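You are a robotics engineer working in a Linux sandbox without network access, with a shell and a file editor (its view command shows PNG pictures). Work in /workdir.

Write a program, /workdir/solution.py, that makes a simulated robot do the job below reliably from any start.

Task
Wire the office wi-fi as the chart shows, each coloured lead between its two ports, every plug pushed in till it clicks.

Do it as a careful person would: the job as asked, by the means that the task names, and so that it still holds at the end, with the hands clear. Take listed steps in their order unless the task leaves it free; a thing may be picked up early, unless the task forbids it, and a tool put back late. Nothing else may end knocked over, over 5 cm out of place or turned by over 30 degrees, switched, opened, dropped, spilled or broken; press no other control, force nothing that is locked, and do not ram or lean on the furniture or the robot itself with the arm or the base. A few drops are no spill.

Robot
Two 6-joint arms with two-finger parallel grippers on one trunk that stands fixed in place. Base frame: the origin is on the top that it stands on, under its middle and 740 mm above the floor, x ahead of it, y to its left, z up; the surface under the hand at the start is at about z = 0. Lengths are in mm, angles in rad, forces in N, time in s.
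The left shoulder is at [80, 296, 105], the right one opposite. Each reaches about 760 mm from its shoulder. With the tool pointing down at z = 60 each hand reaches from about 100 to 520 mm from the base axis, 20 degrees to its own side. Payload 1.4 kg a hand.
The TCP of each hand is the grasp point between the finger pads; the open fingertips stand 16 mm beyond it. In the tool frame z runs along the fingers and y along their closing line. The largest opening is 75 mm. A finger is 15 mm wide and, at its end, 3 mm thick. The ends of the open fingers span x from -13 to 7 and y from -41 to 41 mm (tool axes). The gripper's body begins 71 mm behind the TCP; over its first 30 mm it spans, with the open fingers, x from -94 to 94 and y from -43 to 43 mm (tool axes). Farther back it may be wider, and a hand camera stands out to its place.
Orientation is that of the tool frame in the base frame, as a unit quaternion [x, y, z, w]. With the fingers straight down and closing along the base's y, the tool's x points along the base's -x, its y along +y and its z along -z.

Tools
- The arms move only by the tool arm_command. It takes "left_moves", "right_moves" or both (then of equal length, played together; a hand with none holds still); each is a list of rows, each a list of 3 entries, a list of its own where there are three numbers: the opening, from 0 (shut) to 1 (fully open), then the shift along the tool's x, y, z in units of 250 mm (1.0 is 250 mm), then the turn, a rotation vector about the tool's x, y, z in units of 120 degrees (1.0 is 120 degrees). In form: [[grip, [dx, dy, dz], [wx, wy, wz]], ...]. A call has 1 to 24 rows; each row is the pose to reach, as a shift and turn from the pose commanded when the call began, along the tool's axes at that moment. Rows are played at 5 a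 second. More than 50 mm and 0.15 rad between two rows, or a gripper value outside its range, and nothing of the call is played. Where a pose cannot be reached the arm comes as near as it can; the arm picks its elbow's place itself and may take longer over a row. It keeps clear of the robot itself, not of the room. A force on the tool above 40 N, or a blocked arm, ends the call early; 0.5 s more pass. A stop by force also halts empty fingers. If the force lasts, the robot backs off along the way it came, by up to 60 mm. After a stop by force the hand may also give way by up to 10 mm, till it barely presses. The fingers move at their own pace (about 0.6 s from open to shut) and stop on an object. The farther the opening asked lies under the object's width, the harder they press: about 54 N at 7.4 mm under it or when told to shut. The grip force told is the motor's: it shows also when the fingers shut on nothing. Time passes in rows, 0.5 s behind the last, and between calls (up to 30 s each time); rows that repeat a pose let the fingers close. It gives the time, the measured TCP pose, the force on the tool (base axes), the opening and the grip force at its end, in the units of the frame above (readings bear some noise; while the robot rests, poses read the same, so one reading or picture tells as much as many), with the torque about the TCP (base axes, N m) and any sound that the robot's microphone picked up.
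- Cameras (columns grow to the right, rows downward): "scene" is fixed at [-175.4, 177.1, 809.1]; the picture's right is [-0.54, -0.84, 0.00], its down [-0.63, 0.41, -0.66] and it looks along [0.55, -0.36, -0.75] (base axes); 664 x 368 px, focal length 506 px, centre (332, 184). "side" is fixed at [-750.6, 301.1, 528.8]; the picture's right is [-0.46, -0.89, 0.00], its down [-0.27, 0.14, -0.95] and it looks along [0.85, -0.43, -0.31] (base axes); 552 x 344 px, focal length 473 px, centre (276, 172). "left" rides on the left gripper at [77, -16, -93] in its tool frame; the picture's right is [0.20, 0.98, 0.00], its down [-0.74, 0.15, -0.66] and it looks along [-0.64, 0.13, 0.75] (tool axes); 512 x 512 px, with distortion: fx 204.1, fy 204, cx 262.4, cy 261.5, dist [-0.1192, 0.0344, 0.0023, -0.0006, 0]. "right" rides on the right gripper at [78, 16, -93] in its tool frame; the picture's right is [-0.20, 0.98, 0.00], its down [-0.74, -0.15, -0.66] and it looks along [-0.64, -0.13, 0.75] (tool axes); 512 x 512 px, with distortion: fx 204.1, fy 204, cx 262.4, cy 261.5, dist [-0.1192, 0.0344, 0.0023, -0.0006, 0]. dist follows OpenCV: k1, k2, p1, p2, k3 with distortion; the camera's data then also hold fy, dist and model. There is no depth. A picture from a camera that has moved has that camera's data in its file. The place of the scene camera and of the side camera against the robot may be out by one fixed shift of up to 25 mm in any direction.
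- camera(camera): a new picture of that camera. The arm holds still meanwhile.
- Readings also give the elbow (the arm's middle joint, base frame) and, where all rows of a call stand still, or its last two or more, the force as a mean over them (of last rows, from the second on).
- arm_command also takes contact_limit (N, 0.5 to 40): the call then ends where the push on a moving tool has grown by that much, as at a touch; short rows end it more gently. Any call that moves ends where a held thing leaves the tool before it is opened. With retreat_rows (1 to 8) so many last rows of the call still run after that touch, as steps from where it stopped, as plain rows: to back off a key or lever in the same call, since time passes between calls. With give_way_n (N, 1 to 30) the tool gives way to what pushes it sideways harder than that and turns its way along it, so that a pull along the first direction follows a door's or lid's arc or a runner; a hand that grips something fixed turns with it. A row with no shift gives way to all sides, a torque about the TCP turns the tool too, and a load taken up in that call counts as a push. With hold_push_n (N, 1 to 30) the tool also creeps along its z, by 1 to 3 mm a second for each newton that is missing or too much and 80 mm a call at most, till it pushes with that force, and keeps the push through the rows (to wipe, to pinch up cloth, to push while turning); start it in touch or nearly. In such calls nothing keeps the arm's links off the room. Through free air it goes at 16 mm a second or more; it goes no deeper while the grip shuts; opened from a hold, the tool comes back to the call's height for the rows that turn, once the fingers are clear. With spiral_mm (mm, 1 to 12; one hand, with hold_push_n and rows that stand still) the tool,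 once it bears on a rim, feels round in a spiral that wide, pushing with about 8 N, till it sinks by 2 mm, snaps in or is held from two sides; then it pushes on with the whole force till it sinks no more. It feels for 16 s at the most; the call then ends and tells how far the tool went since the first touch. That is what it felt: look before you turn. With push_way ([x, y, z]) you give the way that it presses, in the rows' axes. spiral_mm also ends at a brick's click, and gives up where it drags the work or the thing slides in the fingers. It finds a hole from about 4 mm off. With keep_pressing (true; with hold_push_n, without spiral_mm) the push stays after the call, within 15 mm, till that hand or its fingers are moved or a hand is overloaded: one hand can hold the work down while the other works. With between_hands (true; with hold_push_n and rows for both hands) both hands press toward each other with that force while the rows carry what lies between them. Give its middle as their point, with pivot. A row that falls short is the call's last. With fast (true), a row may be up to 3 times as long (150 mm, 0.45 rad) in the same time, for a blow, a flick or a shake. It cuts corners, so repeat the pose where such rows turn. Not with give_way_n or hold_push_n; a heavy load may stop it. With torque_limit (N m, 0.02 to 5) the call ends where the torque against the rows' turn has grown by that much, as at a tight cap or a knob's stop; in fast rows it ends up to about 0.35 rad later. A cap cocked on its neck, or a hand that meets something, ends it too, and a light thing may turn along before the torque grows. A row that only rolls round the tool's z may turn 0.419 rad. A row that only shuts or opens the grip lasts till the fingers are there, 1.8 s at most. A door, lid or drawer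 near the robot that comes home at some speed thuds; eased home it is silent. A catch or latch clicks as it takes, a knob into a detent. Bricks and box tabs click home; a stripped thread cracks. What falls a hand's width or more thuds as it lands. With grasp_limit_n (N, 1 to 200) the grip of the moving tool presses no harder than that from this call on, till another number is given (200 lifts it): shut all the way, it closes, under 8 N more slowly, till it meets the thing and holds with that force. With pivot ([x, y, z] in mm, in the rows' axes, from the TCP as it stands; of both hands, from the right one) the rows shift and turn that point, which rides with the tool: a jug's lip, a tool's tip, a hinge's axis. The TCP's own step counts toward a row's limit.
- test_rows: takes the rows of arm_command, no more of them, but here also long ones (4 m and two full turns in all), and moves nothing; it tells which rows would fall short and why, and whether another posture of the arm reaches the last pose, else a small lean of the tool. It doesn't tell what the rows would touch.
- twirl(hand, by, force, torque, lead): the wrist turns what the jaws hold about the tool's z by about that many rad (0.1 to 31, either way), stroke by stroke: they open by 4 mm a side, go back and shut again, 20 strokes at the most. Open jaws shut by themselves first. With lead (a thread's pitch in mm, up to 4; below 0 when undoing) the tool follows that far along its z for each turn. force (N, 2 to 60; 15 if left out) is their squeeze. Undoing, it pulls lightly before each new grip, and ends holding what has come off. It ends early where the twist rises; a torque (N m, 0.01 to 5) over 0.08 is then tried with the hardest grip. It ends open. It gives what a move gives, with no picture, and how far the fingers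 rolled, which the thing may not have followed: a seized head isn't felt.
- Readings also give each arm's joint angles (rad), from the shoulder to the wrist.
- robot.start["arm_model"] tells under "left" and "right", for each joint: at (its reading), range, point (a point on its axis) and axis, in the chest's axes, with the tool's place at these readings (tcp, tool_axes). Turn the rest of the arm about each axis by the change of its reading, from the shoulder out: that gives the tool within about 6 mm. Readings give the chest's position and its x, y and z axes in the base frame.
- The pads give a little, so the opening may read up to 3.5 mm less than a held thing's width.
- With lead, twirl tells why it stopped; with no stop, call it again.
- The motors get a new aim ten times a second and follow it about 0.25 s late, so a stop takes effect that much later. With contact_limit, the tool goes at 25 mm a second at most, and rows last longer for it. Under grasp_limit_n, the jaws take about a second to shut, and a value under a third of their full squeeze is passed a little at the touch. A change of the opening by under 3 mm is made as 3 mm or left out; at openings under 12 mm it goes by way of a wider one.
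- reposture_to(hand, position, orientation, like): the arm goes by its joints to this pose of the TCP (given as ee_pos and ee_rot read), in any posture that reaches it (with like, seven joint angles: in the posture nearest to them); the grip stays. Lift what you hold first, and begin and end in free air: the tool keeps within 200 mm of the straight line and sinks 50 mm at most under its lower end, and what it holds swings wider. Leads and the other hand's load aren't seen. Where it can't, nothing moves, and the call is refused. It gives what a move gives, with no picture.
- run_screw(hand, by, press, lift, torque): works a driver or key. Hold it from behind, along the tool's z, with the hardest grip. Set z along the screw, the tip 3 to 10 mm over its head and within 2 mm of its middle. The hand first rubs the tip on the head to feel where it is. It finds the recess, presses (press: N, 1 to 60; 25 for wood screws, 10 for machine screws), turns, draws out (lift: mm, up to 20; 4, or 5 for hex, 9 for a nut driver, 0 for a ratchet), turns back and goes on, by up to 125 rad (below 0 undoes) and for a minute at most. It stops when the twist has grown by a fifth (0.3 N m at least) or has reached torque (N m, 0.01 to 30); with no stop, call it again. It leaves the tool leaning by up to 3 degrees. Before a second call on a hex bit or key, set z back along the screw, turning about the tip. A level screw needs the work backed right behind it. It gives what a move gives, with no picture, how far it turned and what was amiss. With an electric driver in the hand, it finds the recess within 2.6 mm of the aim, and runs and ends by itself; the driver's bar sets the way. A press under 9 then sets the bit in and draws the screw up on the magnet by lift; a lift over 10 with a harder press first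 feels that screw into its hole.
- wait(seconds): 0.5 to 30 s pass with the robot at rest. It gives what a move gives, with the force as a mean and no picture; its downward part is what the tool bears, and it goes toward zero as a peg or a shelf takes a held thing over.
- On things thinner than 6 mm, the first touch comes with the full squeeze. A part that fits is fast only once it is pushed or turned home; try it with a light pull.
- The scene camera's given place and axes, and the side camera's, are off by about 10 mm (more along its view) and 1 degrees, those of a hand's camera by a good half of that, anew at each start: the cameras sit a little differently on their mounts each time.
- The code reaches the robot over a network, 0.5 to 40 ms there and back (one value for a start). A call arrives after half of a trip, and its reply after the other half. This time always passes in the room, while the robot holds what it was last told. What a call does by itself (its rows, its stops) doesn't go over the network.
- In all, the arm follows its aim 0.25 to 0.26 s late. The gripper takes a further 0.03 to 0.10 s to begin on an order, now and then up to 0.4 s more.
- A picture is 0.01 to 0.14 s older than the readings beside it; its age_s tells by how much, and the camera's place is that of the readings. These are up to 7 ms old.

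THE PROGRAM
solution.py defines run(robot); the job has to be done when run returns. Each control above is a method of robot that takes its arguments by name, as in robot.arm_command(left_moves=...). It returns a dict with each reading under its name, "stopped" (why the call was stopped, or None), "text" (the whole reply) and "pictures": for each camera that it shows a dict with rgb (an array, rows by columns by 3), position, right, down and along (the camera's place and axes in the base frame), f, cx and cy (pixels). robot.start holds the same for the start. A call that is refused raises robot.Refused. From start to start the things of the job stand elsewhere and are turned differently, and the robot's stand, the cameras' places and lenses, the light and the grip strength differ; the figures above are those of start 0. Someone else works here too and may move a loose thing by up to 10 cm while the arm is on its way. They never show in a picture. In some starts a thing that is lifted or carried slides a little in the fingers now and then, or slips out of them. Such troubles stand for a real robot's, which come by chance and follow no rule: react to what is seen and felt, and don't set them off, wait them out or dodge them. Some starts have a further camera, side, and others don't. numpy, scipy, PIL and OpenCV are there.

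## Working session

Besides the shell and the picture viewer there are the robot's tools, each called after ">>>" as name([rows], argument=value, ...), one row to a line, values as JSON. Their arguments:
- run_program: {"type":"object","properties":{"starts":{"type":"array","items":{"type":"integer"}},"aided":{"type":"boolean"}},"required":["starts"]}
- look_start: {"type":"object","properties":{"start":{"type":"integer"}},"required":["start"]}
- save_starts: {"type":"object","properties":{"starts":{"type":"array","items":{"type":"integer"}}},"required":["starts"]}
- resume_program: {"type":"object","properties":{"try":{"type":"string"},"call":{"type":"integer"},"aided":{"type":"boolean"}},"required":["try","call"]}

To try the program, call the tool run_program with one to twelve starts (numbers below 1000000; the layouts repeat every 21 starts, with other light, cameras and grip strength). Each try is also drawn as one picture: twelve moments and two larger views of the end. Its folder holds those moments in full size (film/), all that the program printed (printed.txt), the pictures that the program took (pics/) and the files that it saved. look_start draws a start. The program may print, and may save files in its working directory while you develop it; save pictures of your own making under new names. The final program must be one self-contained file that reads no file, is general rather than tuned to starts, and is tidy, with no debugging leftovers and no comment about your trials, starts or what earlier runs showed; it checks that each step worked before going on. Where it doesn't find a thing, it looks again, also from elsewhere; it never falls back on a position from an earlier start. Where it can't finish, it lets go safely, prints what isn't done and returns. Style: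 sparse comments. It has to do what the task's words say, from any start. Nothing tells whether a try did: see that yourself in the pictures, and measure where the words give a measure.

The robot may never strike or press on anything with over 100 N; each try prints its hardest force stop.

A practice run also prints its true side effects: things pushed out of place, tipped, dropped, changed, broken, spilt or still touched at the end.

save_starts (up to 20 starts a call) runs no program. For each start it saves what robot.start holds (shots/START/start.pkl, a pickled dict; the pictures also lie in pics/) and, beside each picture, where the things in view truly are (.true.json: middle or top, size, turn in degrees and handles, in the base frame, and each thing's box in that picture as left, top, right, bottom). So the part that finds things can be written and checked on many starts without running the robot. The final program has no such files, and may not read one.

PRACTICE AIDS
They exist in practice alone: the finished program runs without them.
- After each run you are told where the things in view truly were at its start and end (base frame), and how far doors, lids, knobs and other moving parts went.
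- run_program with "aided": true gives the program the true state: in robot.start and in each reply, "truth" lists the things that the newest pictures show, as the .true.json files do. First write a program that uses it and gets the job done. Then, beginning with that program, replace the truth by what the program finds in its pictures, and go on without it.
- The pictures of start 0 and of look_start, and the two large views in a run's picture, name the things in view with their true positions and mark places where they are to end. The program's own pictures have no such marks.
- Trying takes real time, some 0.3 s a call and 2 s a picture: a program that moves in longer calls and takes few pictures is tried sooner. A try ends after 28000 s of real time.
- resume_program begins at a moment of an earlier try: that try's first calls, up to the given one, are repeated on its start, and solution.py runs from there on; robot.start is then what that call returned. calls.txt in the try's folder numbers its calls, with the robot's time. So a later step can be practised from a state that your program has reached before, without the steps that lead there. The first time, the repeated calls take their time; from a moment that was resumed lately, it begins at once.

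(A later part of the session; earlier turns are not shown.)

View /workdir/runs/041_start318/film.png

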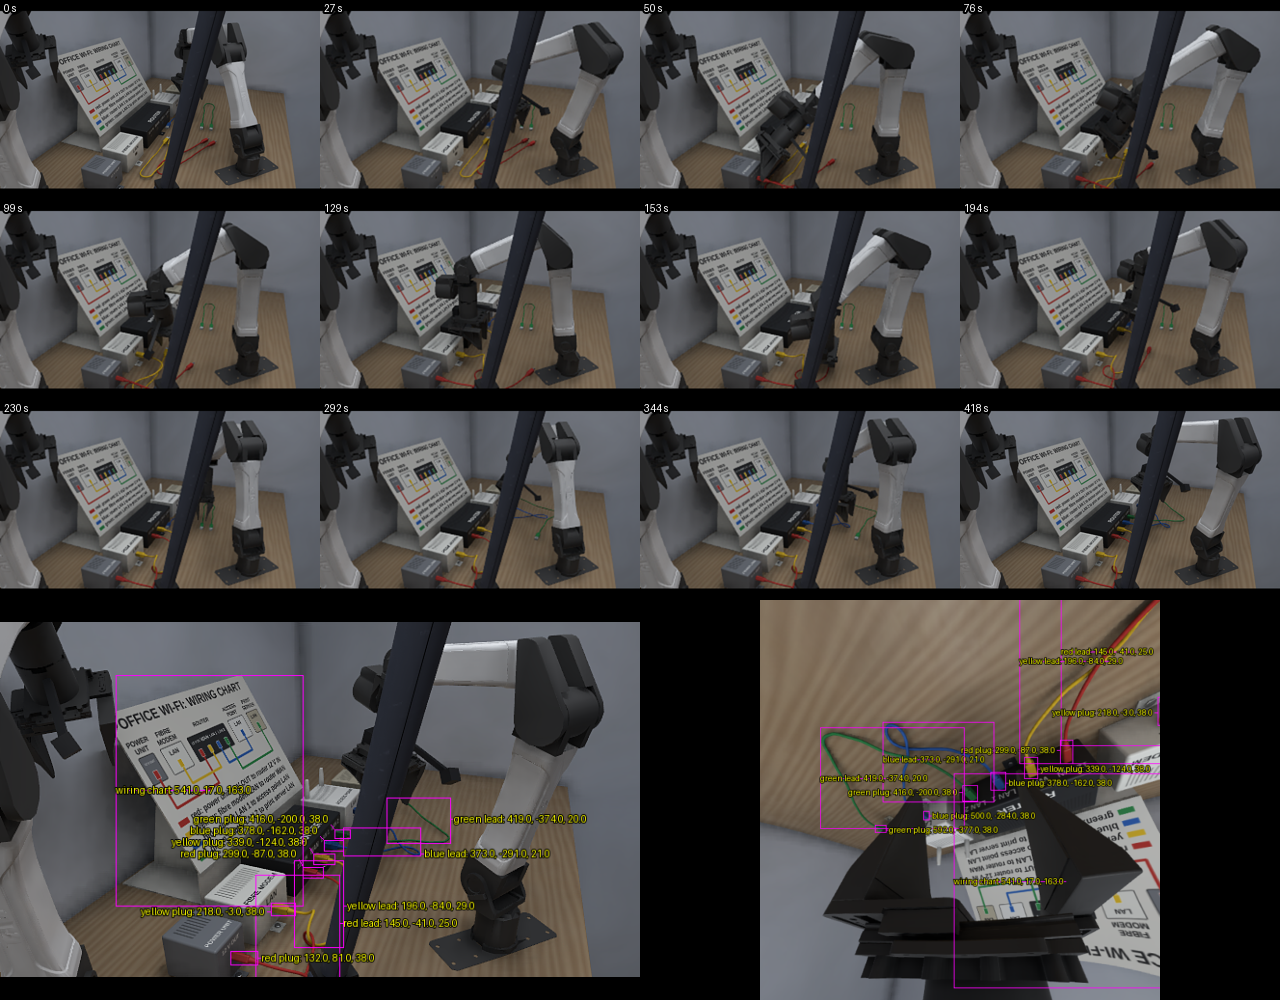

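```bash
cd /workdir; cat tools/pv.py; tail -45 runs/041_start318/calls.txt | cut -c1-200; wc -l src/*; grep -n "def \|^class " src/h_job.py src/e_plug.py
```

```text
import sys,cv2,numpy as np
d='/workdir/runs/'+sys.argv[1]+'/pics/'; ims=[]
for i in sys.argv[2].split(','):
    im=cv2.imread(d+'%03d_right.png'%int(i)).astype(np.float32); im=np.clip(im*150/np.percentile(im,75),0,255).astype(np.uint8)
    if len(sys.argv)>3:
        y0,y1,x0,x1,k=map(float,sys.argv[3].split(',')); im=cv2.resize(im[int(y0):int(y1),int(x0):int(x1)],None,fx=k,fy=k,interpolation=cv2.INTER_CUBIC)
    cv2.putText(im,str(i),(5,18),0,0.6,(255,255,255),2); ims.append(im)
n=min(len(ims),max(1,1560//ims[0].shape[1]))
while len(ims)%n: ims.append(ims[0]*0)
cv2.imwrite('/workdir/view/a.png',np.vstack([np.hstack(ims[k:k+n]) for k in range(0,len(ims),n)]))
253 356.9 s arm_command
254 359.8 s arm_command
255 360.7 s arm_command
256 361.4 s arm_command
257 362.6 s arm_command
258 363.8 s arm_command
259 364.5 s reposture_to
260 369.5 s arm_command
261 369.6 s camera
262 371.1 s arm_command
263 371.1 s camera
264 374.4 s arm_command
265 374.5 s camera
266 376.3 s arm_command
267 377.4 s arm_command
268 380.4 s arm_command
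269 383.8 s arm_command
270 383.8 s camera
271 389.4 s arm_command
272 392.6 s arm_command
273 393.5 s arm_command
274 394.7 s arm_command
275 395.4 s reposture_to
276 395.5 s test_rows
277 399.6 s arm_command
278 399.7 s camera
279 399.9 s test_rows
280 402.6 s arm_command
281 402.7 s camera
282 403.1 s test_rows
283 404.6 s arm_command
284 404.6 s camera
285 406.4 s arm_command
286 406.4 s camera
287 408.0 s arm_command
288 408.1 s camera
289 409.7 s arm_command
290 409.7 s camera
291 411.2 s arm_command
292 411.2 s camera
293 412.6 s arm_command
294 412.6 s camera
295 414.5 s arm_command
296 414.6 s camera
297 417.7 s arm_command
   134 src/a_geom.py
   124 src/b_cam.py
   160 src/c_row.py
   161 src/d_calib.py
   422 src/e_plug.py
   321 src/f_arm.py
   163 src/g_grip.py
   560 src/h_job.py
    17 src/x_resume.py
    11 src/x_set.py
    17 src/y_probe.py
    42 src/z_dev.py
  2132 total
src/h_job.py:11:def circles(n, r0, r1):
src/h_job.py:16:class Insertion:
src/h_job.py:19:    def __init__(self, hand, colour, S, G):
src/h_job.py:26:    def tool(self, depth, offset=(0, 0), swing=(0, 0)):
src/h_job.py:30:    def command(self, depth, force, offset=(0, 0), swing=(0, 0)):
src/h_job.py:37:    def depth(self):
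src/h_job.py:40:    def play(self, commands, step):
src/h_job.py:46:    def stand_off(self):
src/h_job.py:57:    def feel(self, offset):
src/h_job.py:64:    def press(self, pushes):
src/h_job.py:75:    def back_out(self):
src/h_job.py:98:class Pick:
src/h_job.py:101:    def __init__(self, colour, port, P, grip, surround):
src/h_job.py:106:    def crowded(self):
src/h_job.py:110:class Job:
src/h_job.py:111:    def __init__(self, arm, calibration):
src/h_job.py:127:    def things_moved(self):
src/h_job.py:132:    def set_seated(self, port, colour, doubted=False):
src/h_job.py:140:    def open_ports(self, colour):
src/h_job.py:143:    def hold(self, pick, G=None):
src/h_job.py:150:    def look(self):
src/h_job.py:161:    def look_at(self, spot, earlier=None):
src/h_job.py:172:    def locate(self, colour):
src/h_job.py:174:        def meeting(spots):
src/h_job.py:197:    def wound(self, colour, P):
src/h_job.py:205:    def choose(self, colour):
src/h_job.py:220:            def penalty(grip, tried=tried, looping=looping):
src/h_job.py:231:    def look_again(self, pick):
src/h_job.py:248:    def shut_on(self, pick, T):
src/h_job.py:261:    def take(self, pick):
src/h_job.py:286:    def draw_clear(self, pick):
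src/h_job.py:298:    def lay_down(self, pick, least):
src/h_job.py:305:        def extra(spots):
src/h_job.py:324:    def let_go(self, away):
src/h_job.py:331:    def check_hold(self, insertion):
src/h_job.py:345:    def plug_in(self, pick):
src/h_job.py:365:    def leave(self, insertion, pick, sure):
src/h_job.py:371:    def push_home(self, colour, port, out):
src/h_job.py:391:    def gaps(self, colour, port):
src/h_job.py:403:    def inspect(self, ports):
src/h_job.py:423:    def make_sure(self):
src/h_job.py:431:    def recover(self):
src/h_job.py:446:    def attempt(self, action, *arguments):
src/h_job.py:463:    def handle(self, pick):
src/h_job.py:472:    def step(self, colour):
src/h_job.py:481:    def draw_off(self, colour, spot):
src/h_job.py:505:    def clear_mast(self):
src/h_job.py:520:    def wire(self, colour, left):
src/h_job.py:532:    def work(self):
src/h_job.py:543:    def park(self):
src/h_job.py:547:def run(robot):
src/e_plug.py:7:def ring(x, r):
src/e_plug.py:12:class Shape:
src/e_plug.py:15:    def __init__(self, barrel):
src/e_plug.py:29:def excess(rgb, colour):
src/e_plug.py:38:def tint(view, colour):
src/e_plug.py:47:def foreign(view):
src/e_plug.py:61:def outline_bodies(colour, P):
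src/e_plug.py:66:class Surround:
src/e_plug.py:70:    def __init__(self, views, colour, P):
src/e_plug.py:85:    def raised(self, image, eye, z):
src/e_plug.py:91:    def at(self, image, points):
src/e_plug.py:94:    def crowding(self, points):
src/e_plug.py:99:def follow_cord(views, colour, P):
src/e_plug.py:115:def lies_across(views, upper, lower):
src/e_plug.py:128:def round_about(centre, radii, angles, z):
src/e_plug.py:133:def find_foot(views, guess, radius):
src/e_plug.py:135:    def contrast(centre):
src/e_plug.py:147:def lies_against(views, colour, foot, radius):
src/e_plug.py:155:def lying_cord(views, colour, P):
src/e_plug.py:175:class Patch:
src/e_plug.py:178:    def __init__(self, view, colour, pose, border=10):
src/e_plug.py:195:    def paint(self, pose, parts):
src/e_plug.py:202:    def draw(self, pose, blur=1.0):
src/e_plug.py:208:    def weights(self, pose, drawn, band):
src/e_plug.py:211:    def mismatch(self, pose):
src/e_plug.py:218:    def doubt(self, pose):
src/e_plug.py:230:def fit_plug(patches, pose, expected, spread, blurs=(2.5, 2.5, 1.6, 1.6, 1.0, 1.0, 1.0)):
src/e_plug.py:254:def lying(pose):
src/e_plug.py:259:def find_plugs(view, colour):
src/e_plug.py:293:def rim(points, eye, spacing=1.6):
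src/e_plug.py:308:def plug_edges(view, colour, pose, reach):
src/e_plug.py:330:def trace_plug(views, colour, pose):
src/e_plug.py:350:def refit(views, colour, pose):
src/e_plug.py:361:def confirm_plugs(views, colour, sightings):
src/e_plug.py:378:def held_slip(view, colour, P):
src/e_plug.py:386:    def line(image, x, across, z):
src/e_plug.py:391:    def border(x, across, z):
src/e_plug.py:413:def standing_out(view, colour, S):
```

```bash
cd /workdir; cat src/h_job.py
```

```text
# ---------------------------------------------------------------- plugging in

# Where the tip feels for the socket in turn: sideways and upward from where it is thought to be.
SEARCH = [(0, 0), (0, 0), (0, -2), (0, 2), (-1.8, 0), (1.8, 0), (0, 4), (0, -4), (-3.2, 0), (3.2, 0)]
# The pushes that follow one another till the plug clicks: force, and its swing sideways and nose down in degrees.
PUSHES = [(24, (0, 0)), (26, (0, 3.5)), (26, (0, -3.5)), (27, (3, 0)), (27, (-3, 0)), (28, (0, 7)), (28, (0, -7))]


def circles(n, r0, r1):
    a = np.arange(n) * np.pi / 3
    return np.linspace(r0, r1, n)[:, None] * np.c_[np.cos(a), np.sin(a)]


class Insertion:
    """Brings a held plug home in a port. Depths count from the box's face to the plug's tip."""

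    def __init__(self, hand, colour, S, G):
        self.hand, self.arm, self.S, self.G, self.tip = hand, hand.arm, S, G, SHAPES[colour].tip
        # As the arm pushes, the tip creeps down and, on the far side, outward.
        self.mouth = apply(S, (HALF_BODY, 0, 0)) + [-1.1 * (S[0, 3] > 0), 0, 0.6]
        self.home, self.trim = self.tip - HALF_BODY, np.zeros(3)
        self.arm.clicked = False

    def tool(self, depth, offset=(0, 0), swing=(0, 0)):
        tip = heading(self.mouth + [offset[0], depth, offset[1]], swing[0], 0, -swing[1])
        return tip @ frame(self.S[:3, :3]) @ shift(-self.tip, 0, 0) @ self.G

    def command(self, depth, force, offset=(0, 0), swing=(0, 0)):
        T = self.tool(depth, offset, swing)
        if norm(swing) > 1 and self.hand.solve(T, -0.02) is None:
            return self.command(depth, force, offset, np.multiply(swing, 0.5))
        return shift(*self.trim) @ self.hand.pushing(T, self.mouth + [0, depth, 0], np.array([0, force, 0.0]))

    @property
    def depth(self):
        return apply(self.hand.pose @ inv(self.G), (self.tip, 0, 0))[1]

    def play(self, commands, step):
        self.arm.play(self.arm.rows(commands, step))
        note('      tip', apply(self.hand.pose @ inv(self.G), (self.tip, 0, 0)) - self.mouth, 'ang', Rotation.from_matrix((inv(self.S) @ self.hand.pose @ inv(self.G))[:3, :3]).as_euler('ZYX', degrees=True), 'trim', self.trim)  #D
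        if self.arm.width < 8:
            raise Setback('the plug slipped out')

    def stand_off(self):
        """Stops just before the socket; shrinking circles centre the joints in their friction, and the sag is trimmed out."""
        for _ in range(2):
            self.play([self.command(-6, 0, c) for c in circles(13, 3, 0)], 10)
            sag = self.arm.aim[:3, 3] - self.arm.pose[:3, 3]
            if norm(sag) > 6:
                return
            change, self.trim = norm(sag - self.trim), sag
            if change < 2.5:
                return

    def feel(self, offset):
        """Circles on the face with a light push, then pushes on; true if the tip went in."""
        path = [self.command(0, 1.5, offset + c) for c in circles(15, 2.8, 0.5)]
        path += [self.command(depth, force, offset) for depth, force in ((2, 2.5), (4, 4), (6, 7), (7, 10), (7, 10), (7, 5), (7, 0.5), (7, 0.3))]
        self.play(path, 45)
        return self.depth > 2.4

    def press(self, pushes):
        """Firm pushes till the plug clicks; they end early if its tip turns out not to be in the socket."""
        for k, (force, swing) in enumerate(pushes):
            if self.arm.clicked or self.depth < (2.4 if k < 2 else 4):
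                break
            forces = np.r_[np.linspace(2, force, 6), force, np.linspace(force, 0.5, 6)[1:], 0.3]
            depth = min(self.home - 2, self.depth + 4)
            self.play([self.command(depth, f, swing=swing) for f in forces], 48)
            note('  pressed', force, swing)  #D
        return self.arm.clicked

    def back_out(self):
        """Draws the plug out; false if it holds."""
        for force in (2, 6, 11):
            depth = self.depth
            pull = [self.command(depth - 2, -force, swing=c) for c in circles(7, 2, 0)] if max(depth, force) > 2 else []
            self.play(pull + [self.command(min(depth, 2) - 10, 0)] * 2, 30)
            if self.depth < -4:
                self.play([self.command(min(self.depth, -20), 0)], 10)
                return True
        return False


# ---------------------------------------------------------------- the job

SWEEP = [np.array(spot) for spot in [*product((-260, -120, 20, 160, 300), (-70, -210)), (140, -340), (280, -340)]]
# The steps: a lead, and how many of its plugs are left loose. Red goes first unless yellow lies across it.
RED_FIRST, YELLOW_FIRST = [('red', 1), ('yellow', 1), ('yellow', 0)], [('yellow', 1), ('yellow', 0), ('red', 1)]
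LATER_STEPS = [('red', 0), ('green', 1), ('blue', 1), ('blue', 0), ('green', 0)]
# A twisted cord keeps its plug rolled on the desk; the fingers then try these tilts.
ROLLS = (28, -28, 48, -48)
ROUNDS, TRIES = 3, 8


class Pick:
    """A loose plug at P, with its grip and its port; G is the tool's pose in the plug's frame once it is held."""

    def __init__(self, colour, port, P, grip, surround):
        self.colour, self.port, self.P, self.grip, self.surround, self.G = colour, port, P, grip, surround, None
        self.cornerwise = False

    @property
    def crowded(self):
        return self.grip.on_cord or self.surround.crowding(apply(lying(self.P), self.grip.footprint())) > 0.3


class Job:
    def __init__(self, arm, calibration):
        self.arm, self.hand = arm, Hand(arm, calibration)
        self.fixed_blocks = list(self.hand.blocks)
        self.seated, self.fresh, self.held, self.surplus = {}, list(calibration.views), None, False
        self.seats, self.doubted = {port: seat(port) for port in PORTS}, set()
        self.spots = {colour: [] for colour in CHART}
        self.failures, self.lays = {colour: [] for colour in CHART}, dict.fromkeys(CHART, 0)
        self.random = np.random.default_rng(0)
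        for colour in CHART:
            for _, P in sorted((found for view in self.fresh for found in find_plugs(view, colour)), key=first):
                if all(norm(P[:2, 3] - spot) > 15 for spot in self.spots[colour]):
                    self.spots[colour].append(P[:2, 3])
        note('spots', self.spots)  #D
        self.order = (YELLOW_FIRST if lies_across(self.fresh, 'yellow', 'red') else RED_FIRST) + LATER_STEPS
        self.things_moved()

    def things_moved(self):
        for view in self.fresh:
            view.forget()
        self.fresh = []

    def set_seated(self, port, colour, doubted=False):
        self.seated.pop(port, None)
        if colour is not None:
            self.seated[port] = colour
        (self.doubted.add if doubted else self.doubted.discard)(port)
        xs = [PORTS[name][0] for name in self.seated]
        self.hand.blocks = self.fixed_blocks + [(x - 9, -42, 0, x + 9, 0, PORT_Z + 8) for x in xs]

    def open_ports(self, colour):
        return [port for port in CHART[colour] if port not in self.seated]

    def hold(self, pick, G=None):
        self.held, self.hand.load = pick, np.zeros((0, 3))
        if pick is not None:
            pick.G = G
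            ends = np.linspace(BOOT_END, SHAPES[pick.colour].tip, 6)
            self.hand.load = apply(inv(G), np.vstack([cuboid(a, b, 6, 5) for a, b in ends.reshape(-1, 2)]))

    def look(self):
        plugs = [(colour, self.seats[port]) for port, colour in self.seated.items()]
        if self.held:
            plugs.append((self.held.colour, self.hand.pose @ inv(self.held.G)))
        view = self.hand.look([body for colour, P in plugs for body in outline_bodies(colour, P)])
        keep(view, self)  #D
        self.fresh.append(view)
        if len(self.fresh) > 4:
            self.fresh.pop(0).forget()
        return view

    def look_at(self, spot, earlier=None):
        for T in islice(viewpoints(self.hand, spot, earlier), 0, 24, 8):
            try:
                self.hand.travel(T, VIEWING_OPENING)
                return self.look()
            except Setback as setback:  #D
                note('  viewpoint:', setback)  #D
            except Setback:
                continue
        return None

    def locate(self, colour):
        """The lead's loose plugs, and the pictures from close above that show them."""
        def meeting(spots):
            return np.mean([spot for spot in spots[:2] if norm(spot - spots[0]) < 90], 0)

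        known, middle = self.spots[colour], np.array([np.mean([PORTS[port][0] for port in CHART[colour]]), -100])
        queue = [meeting(known)] + [spot for spot in known[1:] if norm(spot - known[0]) >= 90] if known else []
        for spot in queue + sorted(SWEEP, key=lambda spot: norm(spot - middle)):
            views = [self.look_at(spot)]
            sightings = [P for _, P in find_plugs(views[0], colour)] if views[0] else []
            note('  found', colour, 'near', spot, [np.r_[P[:3, 3], yaw_of(P)] for P in sightings])  #D
            if not sightings:
                continue
            there = meeting([P[:2, 3] for P in sightings])
            for _ in range(1 if norm(there - spot) < 45 else 2):
                view = self.look_at(there, views[-1])
                if view:
                    views.append(view)
                    sightings = [P for _, P in find_plugs(view, colour)] + sightings
            plugs = confirm_plugs(views[-2:], colour, sightings)
            if plugs:
                self.spots[colour] = [P[:2, 3] for P in plugs] + [s for s in known if norm(s - there) > 120][:1]
                return plugs, views[-2:]
        raise Setback('no loose plug found')

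    def wound(self, colour, P):
        """The heading of a lead's last plug, counted so that it makes no loop; None where there is slack for one."""
        far, near = (PORTS[port][0] for port in CHART[colour])
        if abs(far - near) < 200 or self.open_ports(colour) != list(CHART[colour][1:]) or self.lays[colour] > 3:
            return None
        middle = 90 + 70 * np.sign(far)
        return middle + wrap(yaw_of(P) - middle)

    def choose(self, colour):
        """Which plug to take, and how. The far port comes first; plugs that lie side by side keep their sides."""
        (plugs, views), ports = self.locate(colour), self.open_ports(colour)
        self.surplus = len(plugs) > len(ports)
        if len(plugs) == len(ports) == 2:
            leftward = plugs[0][:2, 1] + plugs[1][:2, 1]
            plugs.sort(key=lambda P: (P[:2, 3] @ leftward) * np.sign(PORTS[ports[0]][0]))
        leans, failures, picks = port_leans(self.hand, ports[0]), self.failures[colour], []
        for k, P in enumerate(plugs):
            tried = [pick.grip for pick in failures if norm(pick.P[:2, 3] - P[:2, 3]) < 15]
            beneath = any(norm(Q[:2, 3] - P[:2, 3]) < 40 and Q[2, 3] > P[2, 3] + 2.5 for Q in plugs)
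            # The wrist cannot turn through the direction of the arm's base, and the other way round makes a loop.
            wound = self.wound(colour, P)
            looping = wound is not None and abs(wound - self.hand.azimuth(P[:2, 3])) > 180

            def penalty(grip, tried=tried, looping=looping):
                alike = sum((abs(other.station - grip.station) < 10) + (other.bearing == grip.bearing) for other in tried)
                return 0.25 * alike + 0.9 * (looping and abs(grip.turn) < 90) + 0.03 * min(len(failures), 4) * self.random.random()

            cord = follow_cord(views, colour, P)
            surround = Surround(views, colour, P)
            cost, grip = choose_grip(self.hand, surround, P, grip_options(leans, cord), penalty)
            note('  option', P[:3, 3], round(yaw_of(P)), ports[0], round(float(cost), 2), 'cord', len(cord), grip and (grip.direct, grip.bearing, round(grip.opening), grip.aside))  #D
            picks.append((cost + 0.2 * k + 0.6 * beneath, Pick(colour, ports[0], P, grip, surround)))
        return min(picks, key=first)[1]

    def look_again(self, pick):
        """Checks and refines the plug's place from just over it."""
        grip, view = pick.grip, self.look()
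        if grip.on_cord:
            pick.P = lying(pick.P)
            strip = apply(pick.P @ grip.place, [[(x, y, 0) for x in range(-6, 7, 3)] for y in range(-6, 7)])
            if np.nan_to_num(view.values(tint(view, pick.colour), strip), nan=0.5).mean(1).max() < 0.4:
                raise Setback('the cord is not where it was seen')
            return
        seen, doubts = refit(self.fresh[-3:], pick.colour, pick.P)
        yaw, pitch, _ = Rotation.from_matrix(seen[:3, :3]).as_euler('ZYX', degrees=True)
        note('  refit', seen[:3, 3], Rotation.from_matrix(seen[:3, :3]).as_euler('ZYX', degrees=True), 'doubt', doubts)  #D
        if doubts[-1] > 0.36 or norm(seen[:2, 3] - pick.P[:2, 3]) > 9:
            raise Setback('the plug is not where it was seen')
        flat = abs(pitch) < 4 and seen[2, 3] < LYING_Z + 1.5
        pick.P = lying(seen) if flat else heading(seen[:3, 3], yaw, np.clip(pitch, -12, 12))

    def shut_on(self, pick, T):
        """Lowers the fingers to T and shuts them; by how much they stay wider than on the plug alone."""
        if self.hand.reach(T, shift(0, 0, 18) @ T) > 7:
            raise Setback('the fingers met something on their way down')
        self.hand.grip(0)
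        note('  gripped', numbers_of(pick.grip.held(pick.P, self.hand.pose)), 'asked', numbers_of(pick.grip.pose), 'width', self.arm.width)  #D
        if self.arm.width < 1.0:
            raise Setback('the fingers shut on nothing')
        spare = self.arm.width + 1.2 - (3.3 if pick.grip.on_cord else 2 * SHAPES[pick.colour].half_width)
        if spare > 1.5 and pick.crowded:
            raise Setback('something else is between the fingers')
        return spare

    def take(self, pick):
        """Takes hold of the plug; true if it sits in the fingers as a port needs it."""
        hand = self.hand
        hand.travel(HOVER @ lying(pick.P) @ pick.grip.pose, pick.grip.opening, 55)
        self.look_again(pick)
        poses = [T for T in map(pick.grip.at, (pick.P, lying(pick.P))) if hand.fits(T, pick.grip.opening, 0, 0.0)]
        if not poses:
            raise Setback('no room for the hand at the plug')
        spare = self.shut_on(pick, poses[0])
        pick.cornerwise = SHAPES[pick.colour].barrel and 3.5 < spare < 5.5
        for grip in map(pick.grip.rolled, ROLLS):
            T = grip.at(lying(pick.P))
            if not grip.direct or abs(spare) < 0.9 or pick.cornerwise:
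                break
            if hand.fits(T, grip.opening, 2) and hand.fits(HOVER @ T, grip.opening, 2, 0.03):
                hand.grip(grip.opening)
                hand.move(shift(0, 0, 18) @ hand.pose)
                pick.grip = grip
                spare = self.shut_on(pick, T)
        self.hold(pick, pick.grip.held(pick.P, hand.pose))
        square = pick.grip.direct and (abs(spare) < 0.9 or pick.cornerwise)
        if pick.crowded and not square:
            hand.grip(0, LIGHT_SQUEEZE)
        return square

    def draw_clear(self, pick):
        """Draws the plug back along its cord till nothing is over it."""
        hand, width = self.hand, self.arm.width
        for back in (0, 15, 30, 50, 75):
            T = shift(*(-back * (lying(pick.P) @ pick.grip.place)[:3, 0] + [0, 0, 4])) @ hand.pose
            if all(hand.clearance(shift(0, 0, up) @ T, width) > 0 for up in (0, 12, 24, 36, 48)) and hand.solve(T) is not None:
                if back:
                    hand.move(T)
                break
        if pick.grip.on_cord:
            hand.load = np.zeros((0, 3))

    def lay_down(self, pick, least):
        """Lays the held plug on a free place, at least so far from where it was taken; farther if it keeps springing back."""
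        hand, ports, origin, lays = self.hand, CHART[pick.colour], pick.P[:2, 3], self.lays[pick.colour] % 4
        goal = np.array([PORTS[pick.port][0], -110])
        anchors = [np.array([PORTS[port][0], -50]) for port in ports if port in self.seated]
        span = abs(PORTS[ports[0]][0] - PORTS[ports[1]][0]) + 70

        def extra(spots):
            costs = norm(spots - goal, axis=1) * (1 + lays) / 700 + np.maximum(30 + 35 * lays - norm(spots - origin, axis=1), 0) * lays / 200
            costs += np.maximum(-np.sign(goal[0]) * spots[:, 0] - 35, 0) / 45
            costs += 0.1 * min(len(self.failures[pick.colour]), 4) * self.random.random(len(spots))
            for other in self.spots[pick.colour]:
                costs += np.maximum(1 - norm(spots - other, axis=1) / 50, 0)
            for anchor in anchors:
                costs[norm(spots - anchor, axis=1) > max(span, norm(origin - anchor))] = np.inf
            return np.where(norm(spots - origin, axis=1) < least, np.inf, costs)

        Q = choose_spot(hand, pick.surround, pick.P, self.wound(pick.colour, pick.P), pick.G, port_leans(hand, pick.port)[0], extra)
        if Q is None:
            raise Setback('no free place for the plug')
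        hand.travel(shift(0, 0, 15) @ Q @ pick.G, floor=45)
        hand.reach(shift(0, 0, 0.5) @ Q @ pick.G)
        self.spots[pick.colour].insert(0, Q[:2, 3])
        self.lays[pick.colour] += 1
        self.let_go(HOVER @ Q @ pick.G)

    def let_go(self, away):
        self.hand.grip(self.arm.width + 11 if self.arm.opening == 0 else self.arm.opening)
        self.hold(None)
        self.things_moved()
        self.hand.move(away)
        self.arm.regain()

    def check_hold(self, insertion):
        """Takes in how the plug has slid in the fingers; false if the hand then has no room at the port."""
        pick, view = self.held, self.look()
        G = inv(held_slip(view, pick.colour, view.tool @ inv(pick.G))) @ pick.G
        poses = [insertion.S @ shift(-out, 0, 0) @ G for out in (0, 25)]
        if not (LEAST_LEAN < numbers_of(G)[4] < MOST_LEAN and all(self.hand.solve(T, 0.0) is not None for T in poses)):
            self.hold(pick, shift(0, 0, 4) @ pick.G)
            return False
        self.hold(pick, G)
        moved, insertion.G = norm(log6(inv(G) @ insertion.G) * [1, 1, 1, 30, 30, 30]), G
        if moved > 2.5:
            insertion.stand_off()
        return True

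    def plug_in(self, pick):
        S = plan_seat(self.hand, pick.port, pick.G)[1]
        if S is None:
            raise Setback('the port is out of reach')
        insertion = Insertion(self.hand, pick.colour, S, pick.G)
        self.hand.travel(insertion.tool(-22))
        self.seats[pick.port], entries = S, 0
        for k, offset in enumerate(SEARCH):
            insertion.stand_off()
            if k in (0, 2, 6) and not pick.cornerwise and not self.check_hold(insertion):
                break
            if insertion.feel(np.array(offset)):
                note('  captured', pick.colour, pick.port, 'try', k)  #D
                entries += 1
                if insertion.press(PUSHES) or insertion.depth >= 4 or entries == 3:
                    break
        if not self.arm.clicked and insertion.back_out():
            raise Setback('the plug did not go home')
        self.leave(insertion, pick, self.arm.clicked)

    def leave(self, insertion, pick, sure):
        note('  SEATED', pick.colour, pick.port, self.arm.clicked)  #D
        self.set_seated(pick.port, pick.colour, not sure)
        self.lays[pick.colour] = 0
        self.let_go(self.hand.eased(insertion.S @ LEAVING @ insertion.G))

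    def push_home(self, colour, port, out):
        """Presses a plug that sits in its port. One that isn't known to be latched has to click, or is plugged in anew."""
        hand, S, latched = self.hand, self.seats[port], port in self.seated
        grip, P = Grip(-7, port_leans(hand, port)[0], opening=30), heading((S[0, 3], -70, LYING_Z), 90)
        hand.travel(hand.eased(S @ shift(-out, 0, 0) @ LEAVING @ grip.pose), grip.opening)
        self.look()
        pick = Pick(colour, port, P, grip, Surround(self.fresh[-2:], colour, P))
        if hand.reach(S @ shift(-out, 0, 0) @ grip.pose) > 7:
            raise Setback('the fingers met something on their way down')
        hand.grip(0, SLOW_SQUEEZE)
        hand.grip(0)
        self.hold(pick, grip.pose)
        insertion = Insertion(hand, colour, S, grip.pose)
        if insertion.press(PUSHES[:2] if latched else PUSHES) or latched:
            self.leave(insertion, pick, True)
        elif insertion.back_out():
            self.plug_in(pick)
        else:
            self.leave(insertion, pick, False)

    def gaps(self, colour, port):
        """How far the plug stands out from its port, in the last picture and then in new ones."""
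        spot, view = np.array([PORTS[port][0], -10]), self.fresh[-1] if self.fresh else None
        for k in range(4):
            if k:
                view = self.look_at(spot + [20, 0], view)
            if view and len(view.points) and norm(view.C[:2, 3] - spot) < (175 if k else 125) and view.C[2, 3] > 80:
                view.hidden = view.hand
                gap = standing_out(view, colour, self.seats[port])
                if gap is not None:
                    yield gap

    def inspect(self, ports):
        """Looks whether the plugs in these ports are home and presses the doubtful ones; the leads with a plug out."""
        leads = set()
        for port in sorted(ports, key=lambda name: PORTS[name][0]):
            colour = next(c for c in CHART if port in CHART[c])
            gaps = self.gaps(colour, port)
            gap = next(gaps, None)
            if gap is not None and gap > HOME_GAP and port in self.seated:
                gap = min(gap, next(gaps, gap))
            note('  INSPECT', port, gap, port in self.seated)  #D
            if gap is None:
                continue
            if gap > WIDEST_GAP:
                self.set_seated(port, None)
                leads.add(colour)
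            if gap < np.inf and (gap > HOME_GAP or port in self.doubted or port not in self.seated):
                self.doubted.add(port)
                self.attempt(self.push_home, colour, port, max(gap, 0))
        return leads

    def make_sure(self):
        """A tug can unlatch a plug and leave it in its port, so after a pop the lead's plugs are pressed again."""
        if self.arm.popped or self.surplus:
            tugged = self.inspect(list(self.seated)) or CHART
            self.doubted |= {port for port, colour in self.seated.items() if self.arm.popped and colour in tugged}
        self.inspect(list(self.doubted))
        self.arm.popped = self.surplus = False

    def recover(self):
        """Puts down what the fingers hold, and lifts the hand."""
        hand, pick = self.hand, self.held
        if pick and self.arm.width > 1.0 and hand.pose[2, 3] > 30:
            if pick.surround:
                try:
                    return self.lay_down(pick, 0)
                except Setback:
                    pass
            hand.travel(shift(0, 0, 1) @ lying(pick.P) @ pick.G, floor=45)
            self.spots[pick.colour].insert(0, pick.P[:2, 3])
        elif pick:
            self.spots[pick.colour].insert(0, (hand.pose @ inv(pick.G))[:2, 3])
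        return self.let_go(hand.place(hand.raised(self.arm.aimed_joints(), 60)))

    def attempt(self, action, *arguments):
        """Runs an action; after a setback the hand ends empty and false is returned."""
        try:
            action(*arguments)
            return True
        except (Setback, np.linalg.LinAlgError, cv2.error) as setback:
            print(f'Setback: {setback}.')
            note('SETBACK', setback)  #D
        try:
            self.recover()
        except Setback as setback:
            print(f'Setback in putting down: {setback}.')
            note('SETBACK in recovery', setback)  #D
            self.hand.grip(max(self.arm.opening, self.arm.width + 8))
            self.hold(None)
        return False

    def handle(self, pick):
        square = self.take(pick)
        self.spots[pick.colour] = [spot for spot in self.spots[pick.colour] if norm(spot - pick.P[:2, 3]) > 12]
        self.draw_clear(pick)
        if square:
            self.plug_in(pick)
        else:
            self.lay_down(pick, 30)

    def step(self, colour):
        """Plugs in one plug of the lead, or lays one ready for that."""
        pick = self.choose(colour)
        if pick.grip is None:
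            self.attempt(self.draw_off, colour, pick.P[:2, 3])
        elif not self.attempt(self.handle, pick):
            self.failures[colour].append(pick)
        pick.surround = None

    def draw_off(self, colour, spot):
        """Pinches a lead where it lies free, lightly enough for it to slide, and draws it away from a spot."""
        hand, P = self.hand, heading((*spot, LYING_Z), 0)
        inward = np.array([np.clip(spot[0], -150, 200), -150]) - spot
        there = spot + inward * min(1, 100 / (norm(inward) + 1)) + self.random.uniform(-40, 40, 2)
        self.look_at(there, self.look_at(there))
        if len(self.fresh) < 2:
            raise Setback('the cord cannot be seen')
        surround = Surround(self.fresh[-2:], colour, P)
        pinches = [option for option in grip_options([], lying_cord(self.fresh, colour, P)) if option[1].on_cord]
        grip = choose_grip(hand, surround, P, pinches, lambda _: 0.1 * self.random.random())[1]
        if grip is None:
            raise Setback('the cord lies out of reach')
        note('  pinch', spot, grip.bearing, (P @ grip.place)[:3, 3])  #D
        self.take(Pick(colour, None, P, grip, surround))
        self.hold(None)
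        self.spots[colour].insert(0, spot + grip.place[:2, 3])
        self.doubted |= set(CHART[colour]) & set(self.seated)
        away = np.degrees(np.arctan2(grip.place[1, 3], grip.place[0, 3]))
        ends = [shift(*apply(heading((0, 0, 0), away + turn), (length, 0, 8))) @ hand.pose for length in (80, 50) for turn in (0, -30, 30)]
        T = next((T for T in ends if hand.fits(T, 15, 12) and hand.fits(HOVER @ T, 15, 12)), shift(0, 0, 30) @ hand.pose)
        hand.move(shift(0, 0, 8) @ hand.pose, T, shift(0, 0, -6) @ T, step=8)
        self.let_go(HOVER @ T)

    def clear_mast(self):
        """No lead is to be left lying against the robot."""
        mast, radius = self.hand.base[:2, 3], POSTS[0, 2]
        for _ in range(4):
            self.hand.travel(tool_pose((*(mast + (110, 55)), 85), 165, 0), 20)
            view = self.look()
            views = [view, self.look_at(mast + (110, 20), view) or view]
            foot = find_foot(views, mast, radius)
            note('  foot', mast, foot)  #D
            colour = next((colour for colour in CHART if lies_against(views, colour, foot, radius)), None)
            if colour is None:
                return
            self.attempt(self.draw_off, colour, foot)
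        print('A lead still lies against the mast.')

    def wire(self, colour, left):
        """Plugs the lead in till only so many of its plugs are loose."""
        for _ in range(TRIES):
            if len(self.open_ports(colour)) <= left:
                return
            note('STEP', colour)  #D
            found = self.attempt(self.step, colour)
            self.make_sure()
            if not found and self.inspect(self.open_ports(colour)) and len(self.open_ports(colour)) > left:
                if not self.attempt(self.draw_off, colour, np.array([PORTS[self.open_ports(colour)[0]][0], 0.0])):
                    return

    def work(self):
        for _ in range(ROUNDS):
            for colour, left in self.order:
                self.wire(colour, left)
            if not self.open_ports('red'):
                self.attempt(self.clear_mast)
            self.inspect(PORTS)
            self.make_sure()
            if len(self.seated) == len(PORTS) and not self.doubted:
                return

    def park(self):
        self.hand.travel(tool_pose((20, -140, 150), 70, 15), FULL_OPENING)


def run(robot):
    robot = Spy(robot)  #D
    arm = Arm(robot)
    calibration = survey(arm)
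    if calibration is None:
        print('Not done: the router was not found; no lead is plugged in.')
        return
    [keep(view, None) for view in calibration.views]  #D
    job = Job(arm, calibration)
    guarded(job)  #D
    #F job.work()
    #F job.attempt(job.park)
    missing = [port for port in PORTS if port not in job.seated]
    print('Not done: no plug is home in ' + ', '.join(missing) + '.' if missing else 'All four leads are plugged in.')
```

```bash
cd /workdir; sed -n 1,175p src/e_plug.py; ls runs/041_start318/pics | grep png | tr '\n' ' '; grep -n -B0 camera runs/041_start318/calls.txt | tail -15
```

```text
# ---------------------------------------------------------------- plugs

HALF_BODY = 13.0
BOOT_END = -25.0


def ring(x, r):
    a = np.arange(12) * np.pi / 6
    return np.c_[np.full(12, x), r * np.cos(a), r * np.sin(a)]


class Shape:
    """A plug in its own frame: the origin is the body's middle, x points to the tip, z is up when it is plugged in."""

    def __init__(self, barrel):
        self.barrel = barrel
        self.half_width, self.tip, bevel = (6.0, 23.0, 1.3) if barrel else (7.0, 26.0, 0.8)
        half = np.array([HALF_BODY, self.half_width, 6.0])
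        self.body = np.vstack([cuboid(-1, 1, 1, 1) * (half - bevel * (1 - axis)) for axis in np.eye(3)])
        self.boot = np.vstack([ring(-HALF_BODY, 4.6), ring(BOOT_END, 2.7 if barrel else 3.0)])
        self.cord = np.vstack([ring(BOOT_END, 3.6), ring(BOOT_END - 14, 8.0)])
        self.nose = np.vstack([ring(HALF_BODY, 2.75), ring(self.tip, 2.75)]) if barrel else cuboid(HALF_BODY, self.tip, 5.85, 4)


SHAPES = {colour: Shape(colour == 'red') for colour in CHART}
TINT_RANGE = {'red': (0.0, 0.29), 'yellow': (0.08, 0.24), 'green': (-0.03, 0.14), 'blue': (-0.03, 0.2)}


def excess(rgb, colour):
    r, g, b = np.moveaxis(rgb, -1, 0)
    if colour == 'red':
        return r - g - np.abs(g - b)
    if colour == 'yellow':
        return np.minimum(r, g) - b
    return g - np.maximum(r, b) if colour == 'green' else b - np.maximum(r, g)


def tint(view, colour):
    """How much of each pixel has a lead's colour, from 0 to 1."""
    if colour not in view.maps:
        rgb = cv2.GaussianBlur(view.rgb, (0, 0), 0.6)
        none, full = TINT_RANGE[colour]
        view.maps[colour] = np.clip((excess(rgb, colour) / (rgb.sum(2) + 20) - none) / (full - none), 0, 1)
    return view.maps[colour]


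def foreign(view):
    """How unlike the desk's top each pixel is in hue, from 0 to 1."""
    if 'foreign' not in view.maps:
        rgb = cv2.GaussianBlur(view.rgb, (0, 0), 0.8)
        x, y = np.meshgrid(np.arange(-300, 380, 6), np.arange(-280, -10, 6))
        seen = np.stack([view.values(rgb[..., k], np.dstack([x, y, 0 * x])).ravel() for k in range(3)], 1)
        seen = seen[np.isfinite(seen[:, 0])]
        top = np.median(seen, axis=0) + 1e-3 if len(seen) else np.ones(3)
        total = rgb.sum(2, keepdims=True)
        distance = norm(rgb - total * top / top.sum(), axis=2) / (total[..., 0] + 30)
        view.maps['foreign'] = np.clip((distance - 0.035) / 0.035, 0, 1).astype(np.float32)
    return view.maps['foreign']


def outline_bodies(colour, P):
    shape = SHAPES[colour]
    return [apply(P, part) for part in (shape.body, shape.boot, shape.nose)]


class Surround:
    """How surely something other than a plug itself lies on, or hangs over, each place of the desk round it."""
    RES, HALF, LEVEL = 1.25, 220, 3.0

    def __init__(self, views, colour, P):
        self.corner = P[:2, 3] - self.HALF
        self.x, self.y = np.meshgrid(*(self.corner[:, None] + np.arange(0, 2 * self.HALF, self.RES)))
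        points = np.dstack([self.x, self.y, self.LEVEL + 0 * self.x])
        own = outline_bodies(colour, P) + [apply(P, np.vstack([ring(BOOT_END, 2), ring(BOOT_END - 8, 2)]))]
        masks = [grow(view.lens.fill(own, view.C), 3) for view in views]
        self.map = np.fmin.reduce([view.values(foreign(view), points, mask) for view, mask in zip(views, masks)]).astype(np.float32)
        if len(views) > 1:
            leads = [np.nan_to_num(view.values(np.max([tint(view, c) for c in CHART], 0), points, mask)) for view, mask in zip(views, masks)]
            lies = cv2.dilate(np.min(leads, 0), np.ones((3, 3)))
            for z in range(9, 40, 6):
                layer = np.min([self.raised(np.maximum(lead - lies, 0), view.C[:3, 3], z) for view, lead in zip(views, leads)], 0)
                self.map = np.where(layer > 0.3, np.fmax(self.map, layer * (1 - z / 80)), self.map).astype(np.float32)
        self.soft = cv2.GaussianBlur(np.nan_to_num(self.map), (0, 0), 1.0 / self.RES)

    def raised(self, image, eye, z):
        """A map of the desk's level, redrawn as if what it shows were z high."""
        k = (eye[2] - self.LEVEL) / (eye[2] - z)
        warp = np.c_[k * np.eye(2), (1 - k) * (eye[:2] - self.corner) / self.RES]
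        return cv2.warpAffine(image, warp, image.shape[::-1], flags=cv2.INTER_LINEAR | cv2.WARP_INVERSE_MAP)

    def at(self, image, points):
        return sample(image, (points[..., :2] - self.corner) / self.RES)

    def crowding(self, points):
        values = self.at(self.soft, points)
        return 1.3 * max(values.max() - 0.15, 0) + 2 * values.mean()


def follow_cord(views, colour, P):
    """Places to pinch the cord behind a lying plug, in its frame and by their station, as far as it shows on the desk."""
    at, places, gaps, turns = lying(P) @ shift(BOOT_END, 0, 3 - LYING_Z), {}, 0, np.arange(-30, 31, 3)
    for k, station in enumerate(np.arange(BOOT_END - 8, -190, -8)):
        points = np.array([apply(at @ heading((0, 0, 0), turn), [(-d, 0, 0) for d in (4, 7, 10, 13, 16)]) for turn in turns])
        seen = np.fmin.reduce([view.values(tint(view, colour), points) for view in views])
        scores = cv2.GaussianBlur(np.nan_to_num(seen, nan=0.3).mean(1, keepdims=True), (1, 5), 0)[:, 0] - np.abs(turns) / 200
        gaps = 0 if scores.max() > 0.35 else gaps + 1
        if gaps > 2:
            break
        at = at @ heading((0, 0, 0), 0 if gaps else turns[scores.argmax()]) @ shift(-8, 0, 0)
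        if not gaps and k % 2:
            places[station] = inv(lying(P)) @ at
    return places


def lies_across(views, upper, lower):
    """Whether one lead shows over another: it has that one's colour on both sides."""
    x, y = np.meshgrid(np.arange(-420, 420.0), np.arange(-340, 0.0))
    steps = [np.round(d * np.array([np.cos(a), np.sin(a)])).astype(int) for d in (4.5, 7) for a in np.arange(12) * np.pi / 12]
    area = 0
    for view in views:
        top, under = (np.nan_to_num(view.values(tint(view, colour), np.dstack([x, y, 4 + 0 * x]))) for colour in (upper, lower))
        flanked = np.max([np.minimum(np.roll(under, step, (0, 1)), np.roll(under, -step, (0, 1))) for step in steps], 0)
        area += (np.minimum(top, flanked) - under > 0.4).sum()
    note('across', area)  #D
    return area > 20 * len(views)


def round_about(centre, radii, angles, z):
    r, a = np.meshgrid(radii, np.radians(angles))
    return np.dstack([centre[0] + r * np.cos(a), centre[1] + r * np.sin(a), z + 0 * r])


def find_foot(views, guess, radius):
    """The middle of a round foot, from the part of its rim that faces each camera."""
    def contrast(centre):
        total = 0
        for view, image in zip(views, images):
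            facing = np.degrees(np.arctan2(*(view.C[:2, 3] - centre)[::-1]))
            rim = round_about(centre, radius + np.array([-5, -2, 2, 5]), facing + np.arange(-72, 73, 4), 0)
            total += np.nansum(view.values(image, rim) @ [1, 1, -1, -1])
        return total

    images = [foreign(view) * (1 - np.max([tint(view, colour) for colour in CHART], 0)) for view in views]
    return max((guess[:2] + d for d in product(range(-24, 25, 2), repeat=2)), key=contrast)


def lies_against(views, colour, foot, radius):
    """Whether a lead shows at the side of a round foot, at the same place in all the pictures."""
    side = np.vstack([round_about(foot, radius + np.arange(0, 6), np.arange(-100, 121, 2), z) for z in range(2, 40, 3)])
    seen = np.array([view.values(tint(view, colour), side) for view in views])
    note('  against', colour, len(views), (np.nan_to_num(np.fmin.reduce(seen)) > 0.5).sum(0), (np.nan_to_num(seen.min(0)) > 0.5).sum(0))  #D
    return (np.nan_to_num(seen.min(0)) > 0.5).sum() > 2


def lying_cord(views, colour, P):
    """Places to pinch a lead where a pair of pictures shows it on the desk, in the frame of P and by their station."""
    x, y = np.meshgrid(*(P[:2, 3, None] + np.arange(-200, 200)))
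    maps = [np.nan_to_num(view.values(tint(view, colour), np.dstack([x, y, 3 + 0 * x]))) for view in reversed(views)]
    seen = np.max([np.minimum(a, b) for a, b in zip(maps[::2], maps[1::2])], 0)
    u, v = np.meshgrid(np.arange(-12, 13), np.arange(-12, 13))
    yaws, ridges = np.arange(0, 180, 10), []
    for a in np.radians(yaws):
        near, across = np.abs(u * np.cos(a) + v * np.sin(a)) < 10, np.abs(v * np.cos(a) - u * np.sin(a))
        on, beside = near & (across < 1.2), near & (np.abs(across - 7) < 1.5)
        ridges.append(cv2.filter2D(seen.astype(np.float32), -1, on / on.sum() - beside / beside.sum()))
    score, places = np.max(ridges, 0), {}
    while score.max() > 0.5:
        k = np.unravel_index(score.argmax(), score.shape)
        place = inv(P) @ heading((x[k], y[k], 3), yaws[np.argmax([ridge[k] for ridge in ridges])])
        places[-norm(place[:2, 3])] = place
        score[np.hypot(x - x[k], y - y[k]) < 14] = 0
    return places


class Patch:
000_left.png 000_right.png 000_scene.png 000_side.png 004_right.png 007_right.png 009_right.png 011_right.png 014_right.png 018_right.png 021_right.png 027_right.png 037_right.png 048_right.png 050_right.png 053_right.png 060_right.png 070_right.png 072_right.png 075_right.png 081_right.png 092_right.png 095_right.png 098_right.png 100_right.png 103_right.png 108_right.png 119_right.png 135_right.png 138_right.png 140_right.png 142_right.png 145_right.png 148_right.png 154_right.png 158_right.png 174_right.png 178_right.png 182_right.png 190_right.png 200_right.png 202_right.png 205_right.png 217_right.png 219_right.png 221_right.png 227_right.png 235_right.png 237_right.png 239_right.png 246_right.png 254_right.png 256_right.png 258_right.png 260_right.png 267_right.png 275_right.png 277_right.png 280_right.png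 284_right.png 297_right.png 299_right.png 301_right.png 307_right.png 315_right.png 318_right.png 322_right.png 324_right.png 326_right.png 328_right.png 330_right.png 332_right.png 334_right.png 281:281 402.7 s camera
--
284:284 404.6 s camera
--
286:286 406.4 s camera
--
288:288 408.1 s camera
--
290:290 409.7 s camera
--
292:292 411.2 s camera
--
294:294 412.6 s camera
--
296:296 414.6 s camera
```

```bash
cd /workdir/tools; python pv.py 041_start318 307,315,318,322,324,326
```

```text
(no output)
```

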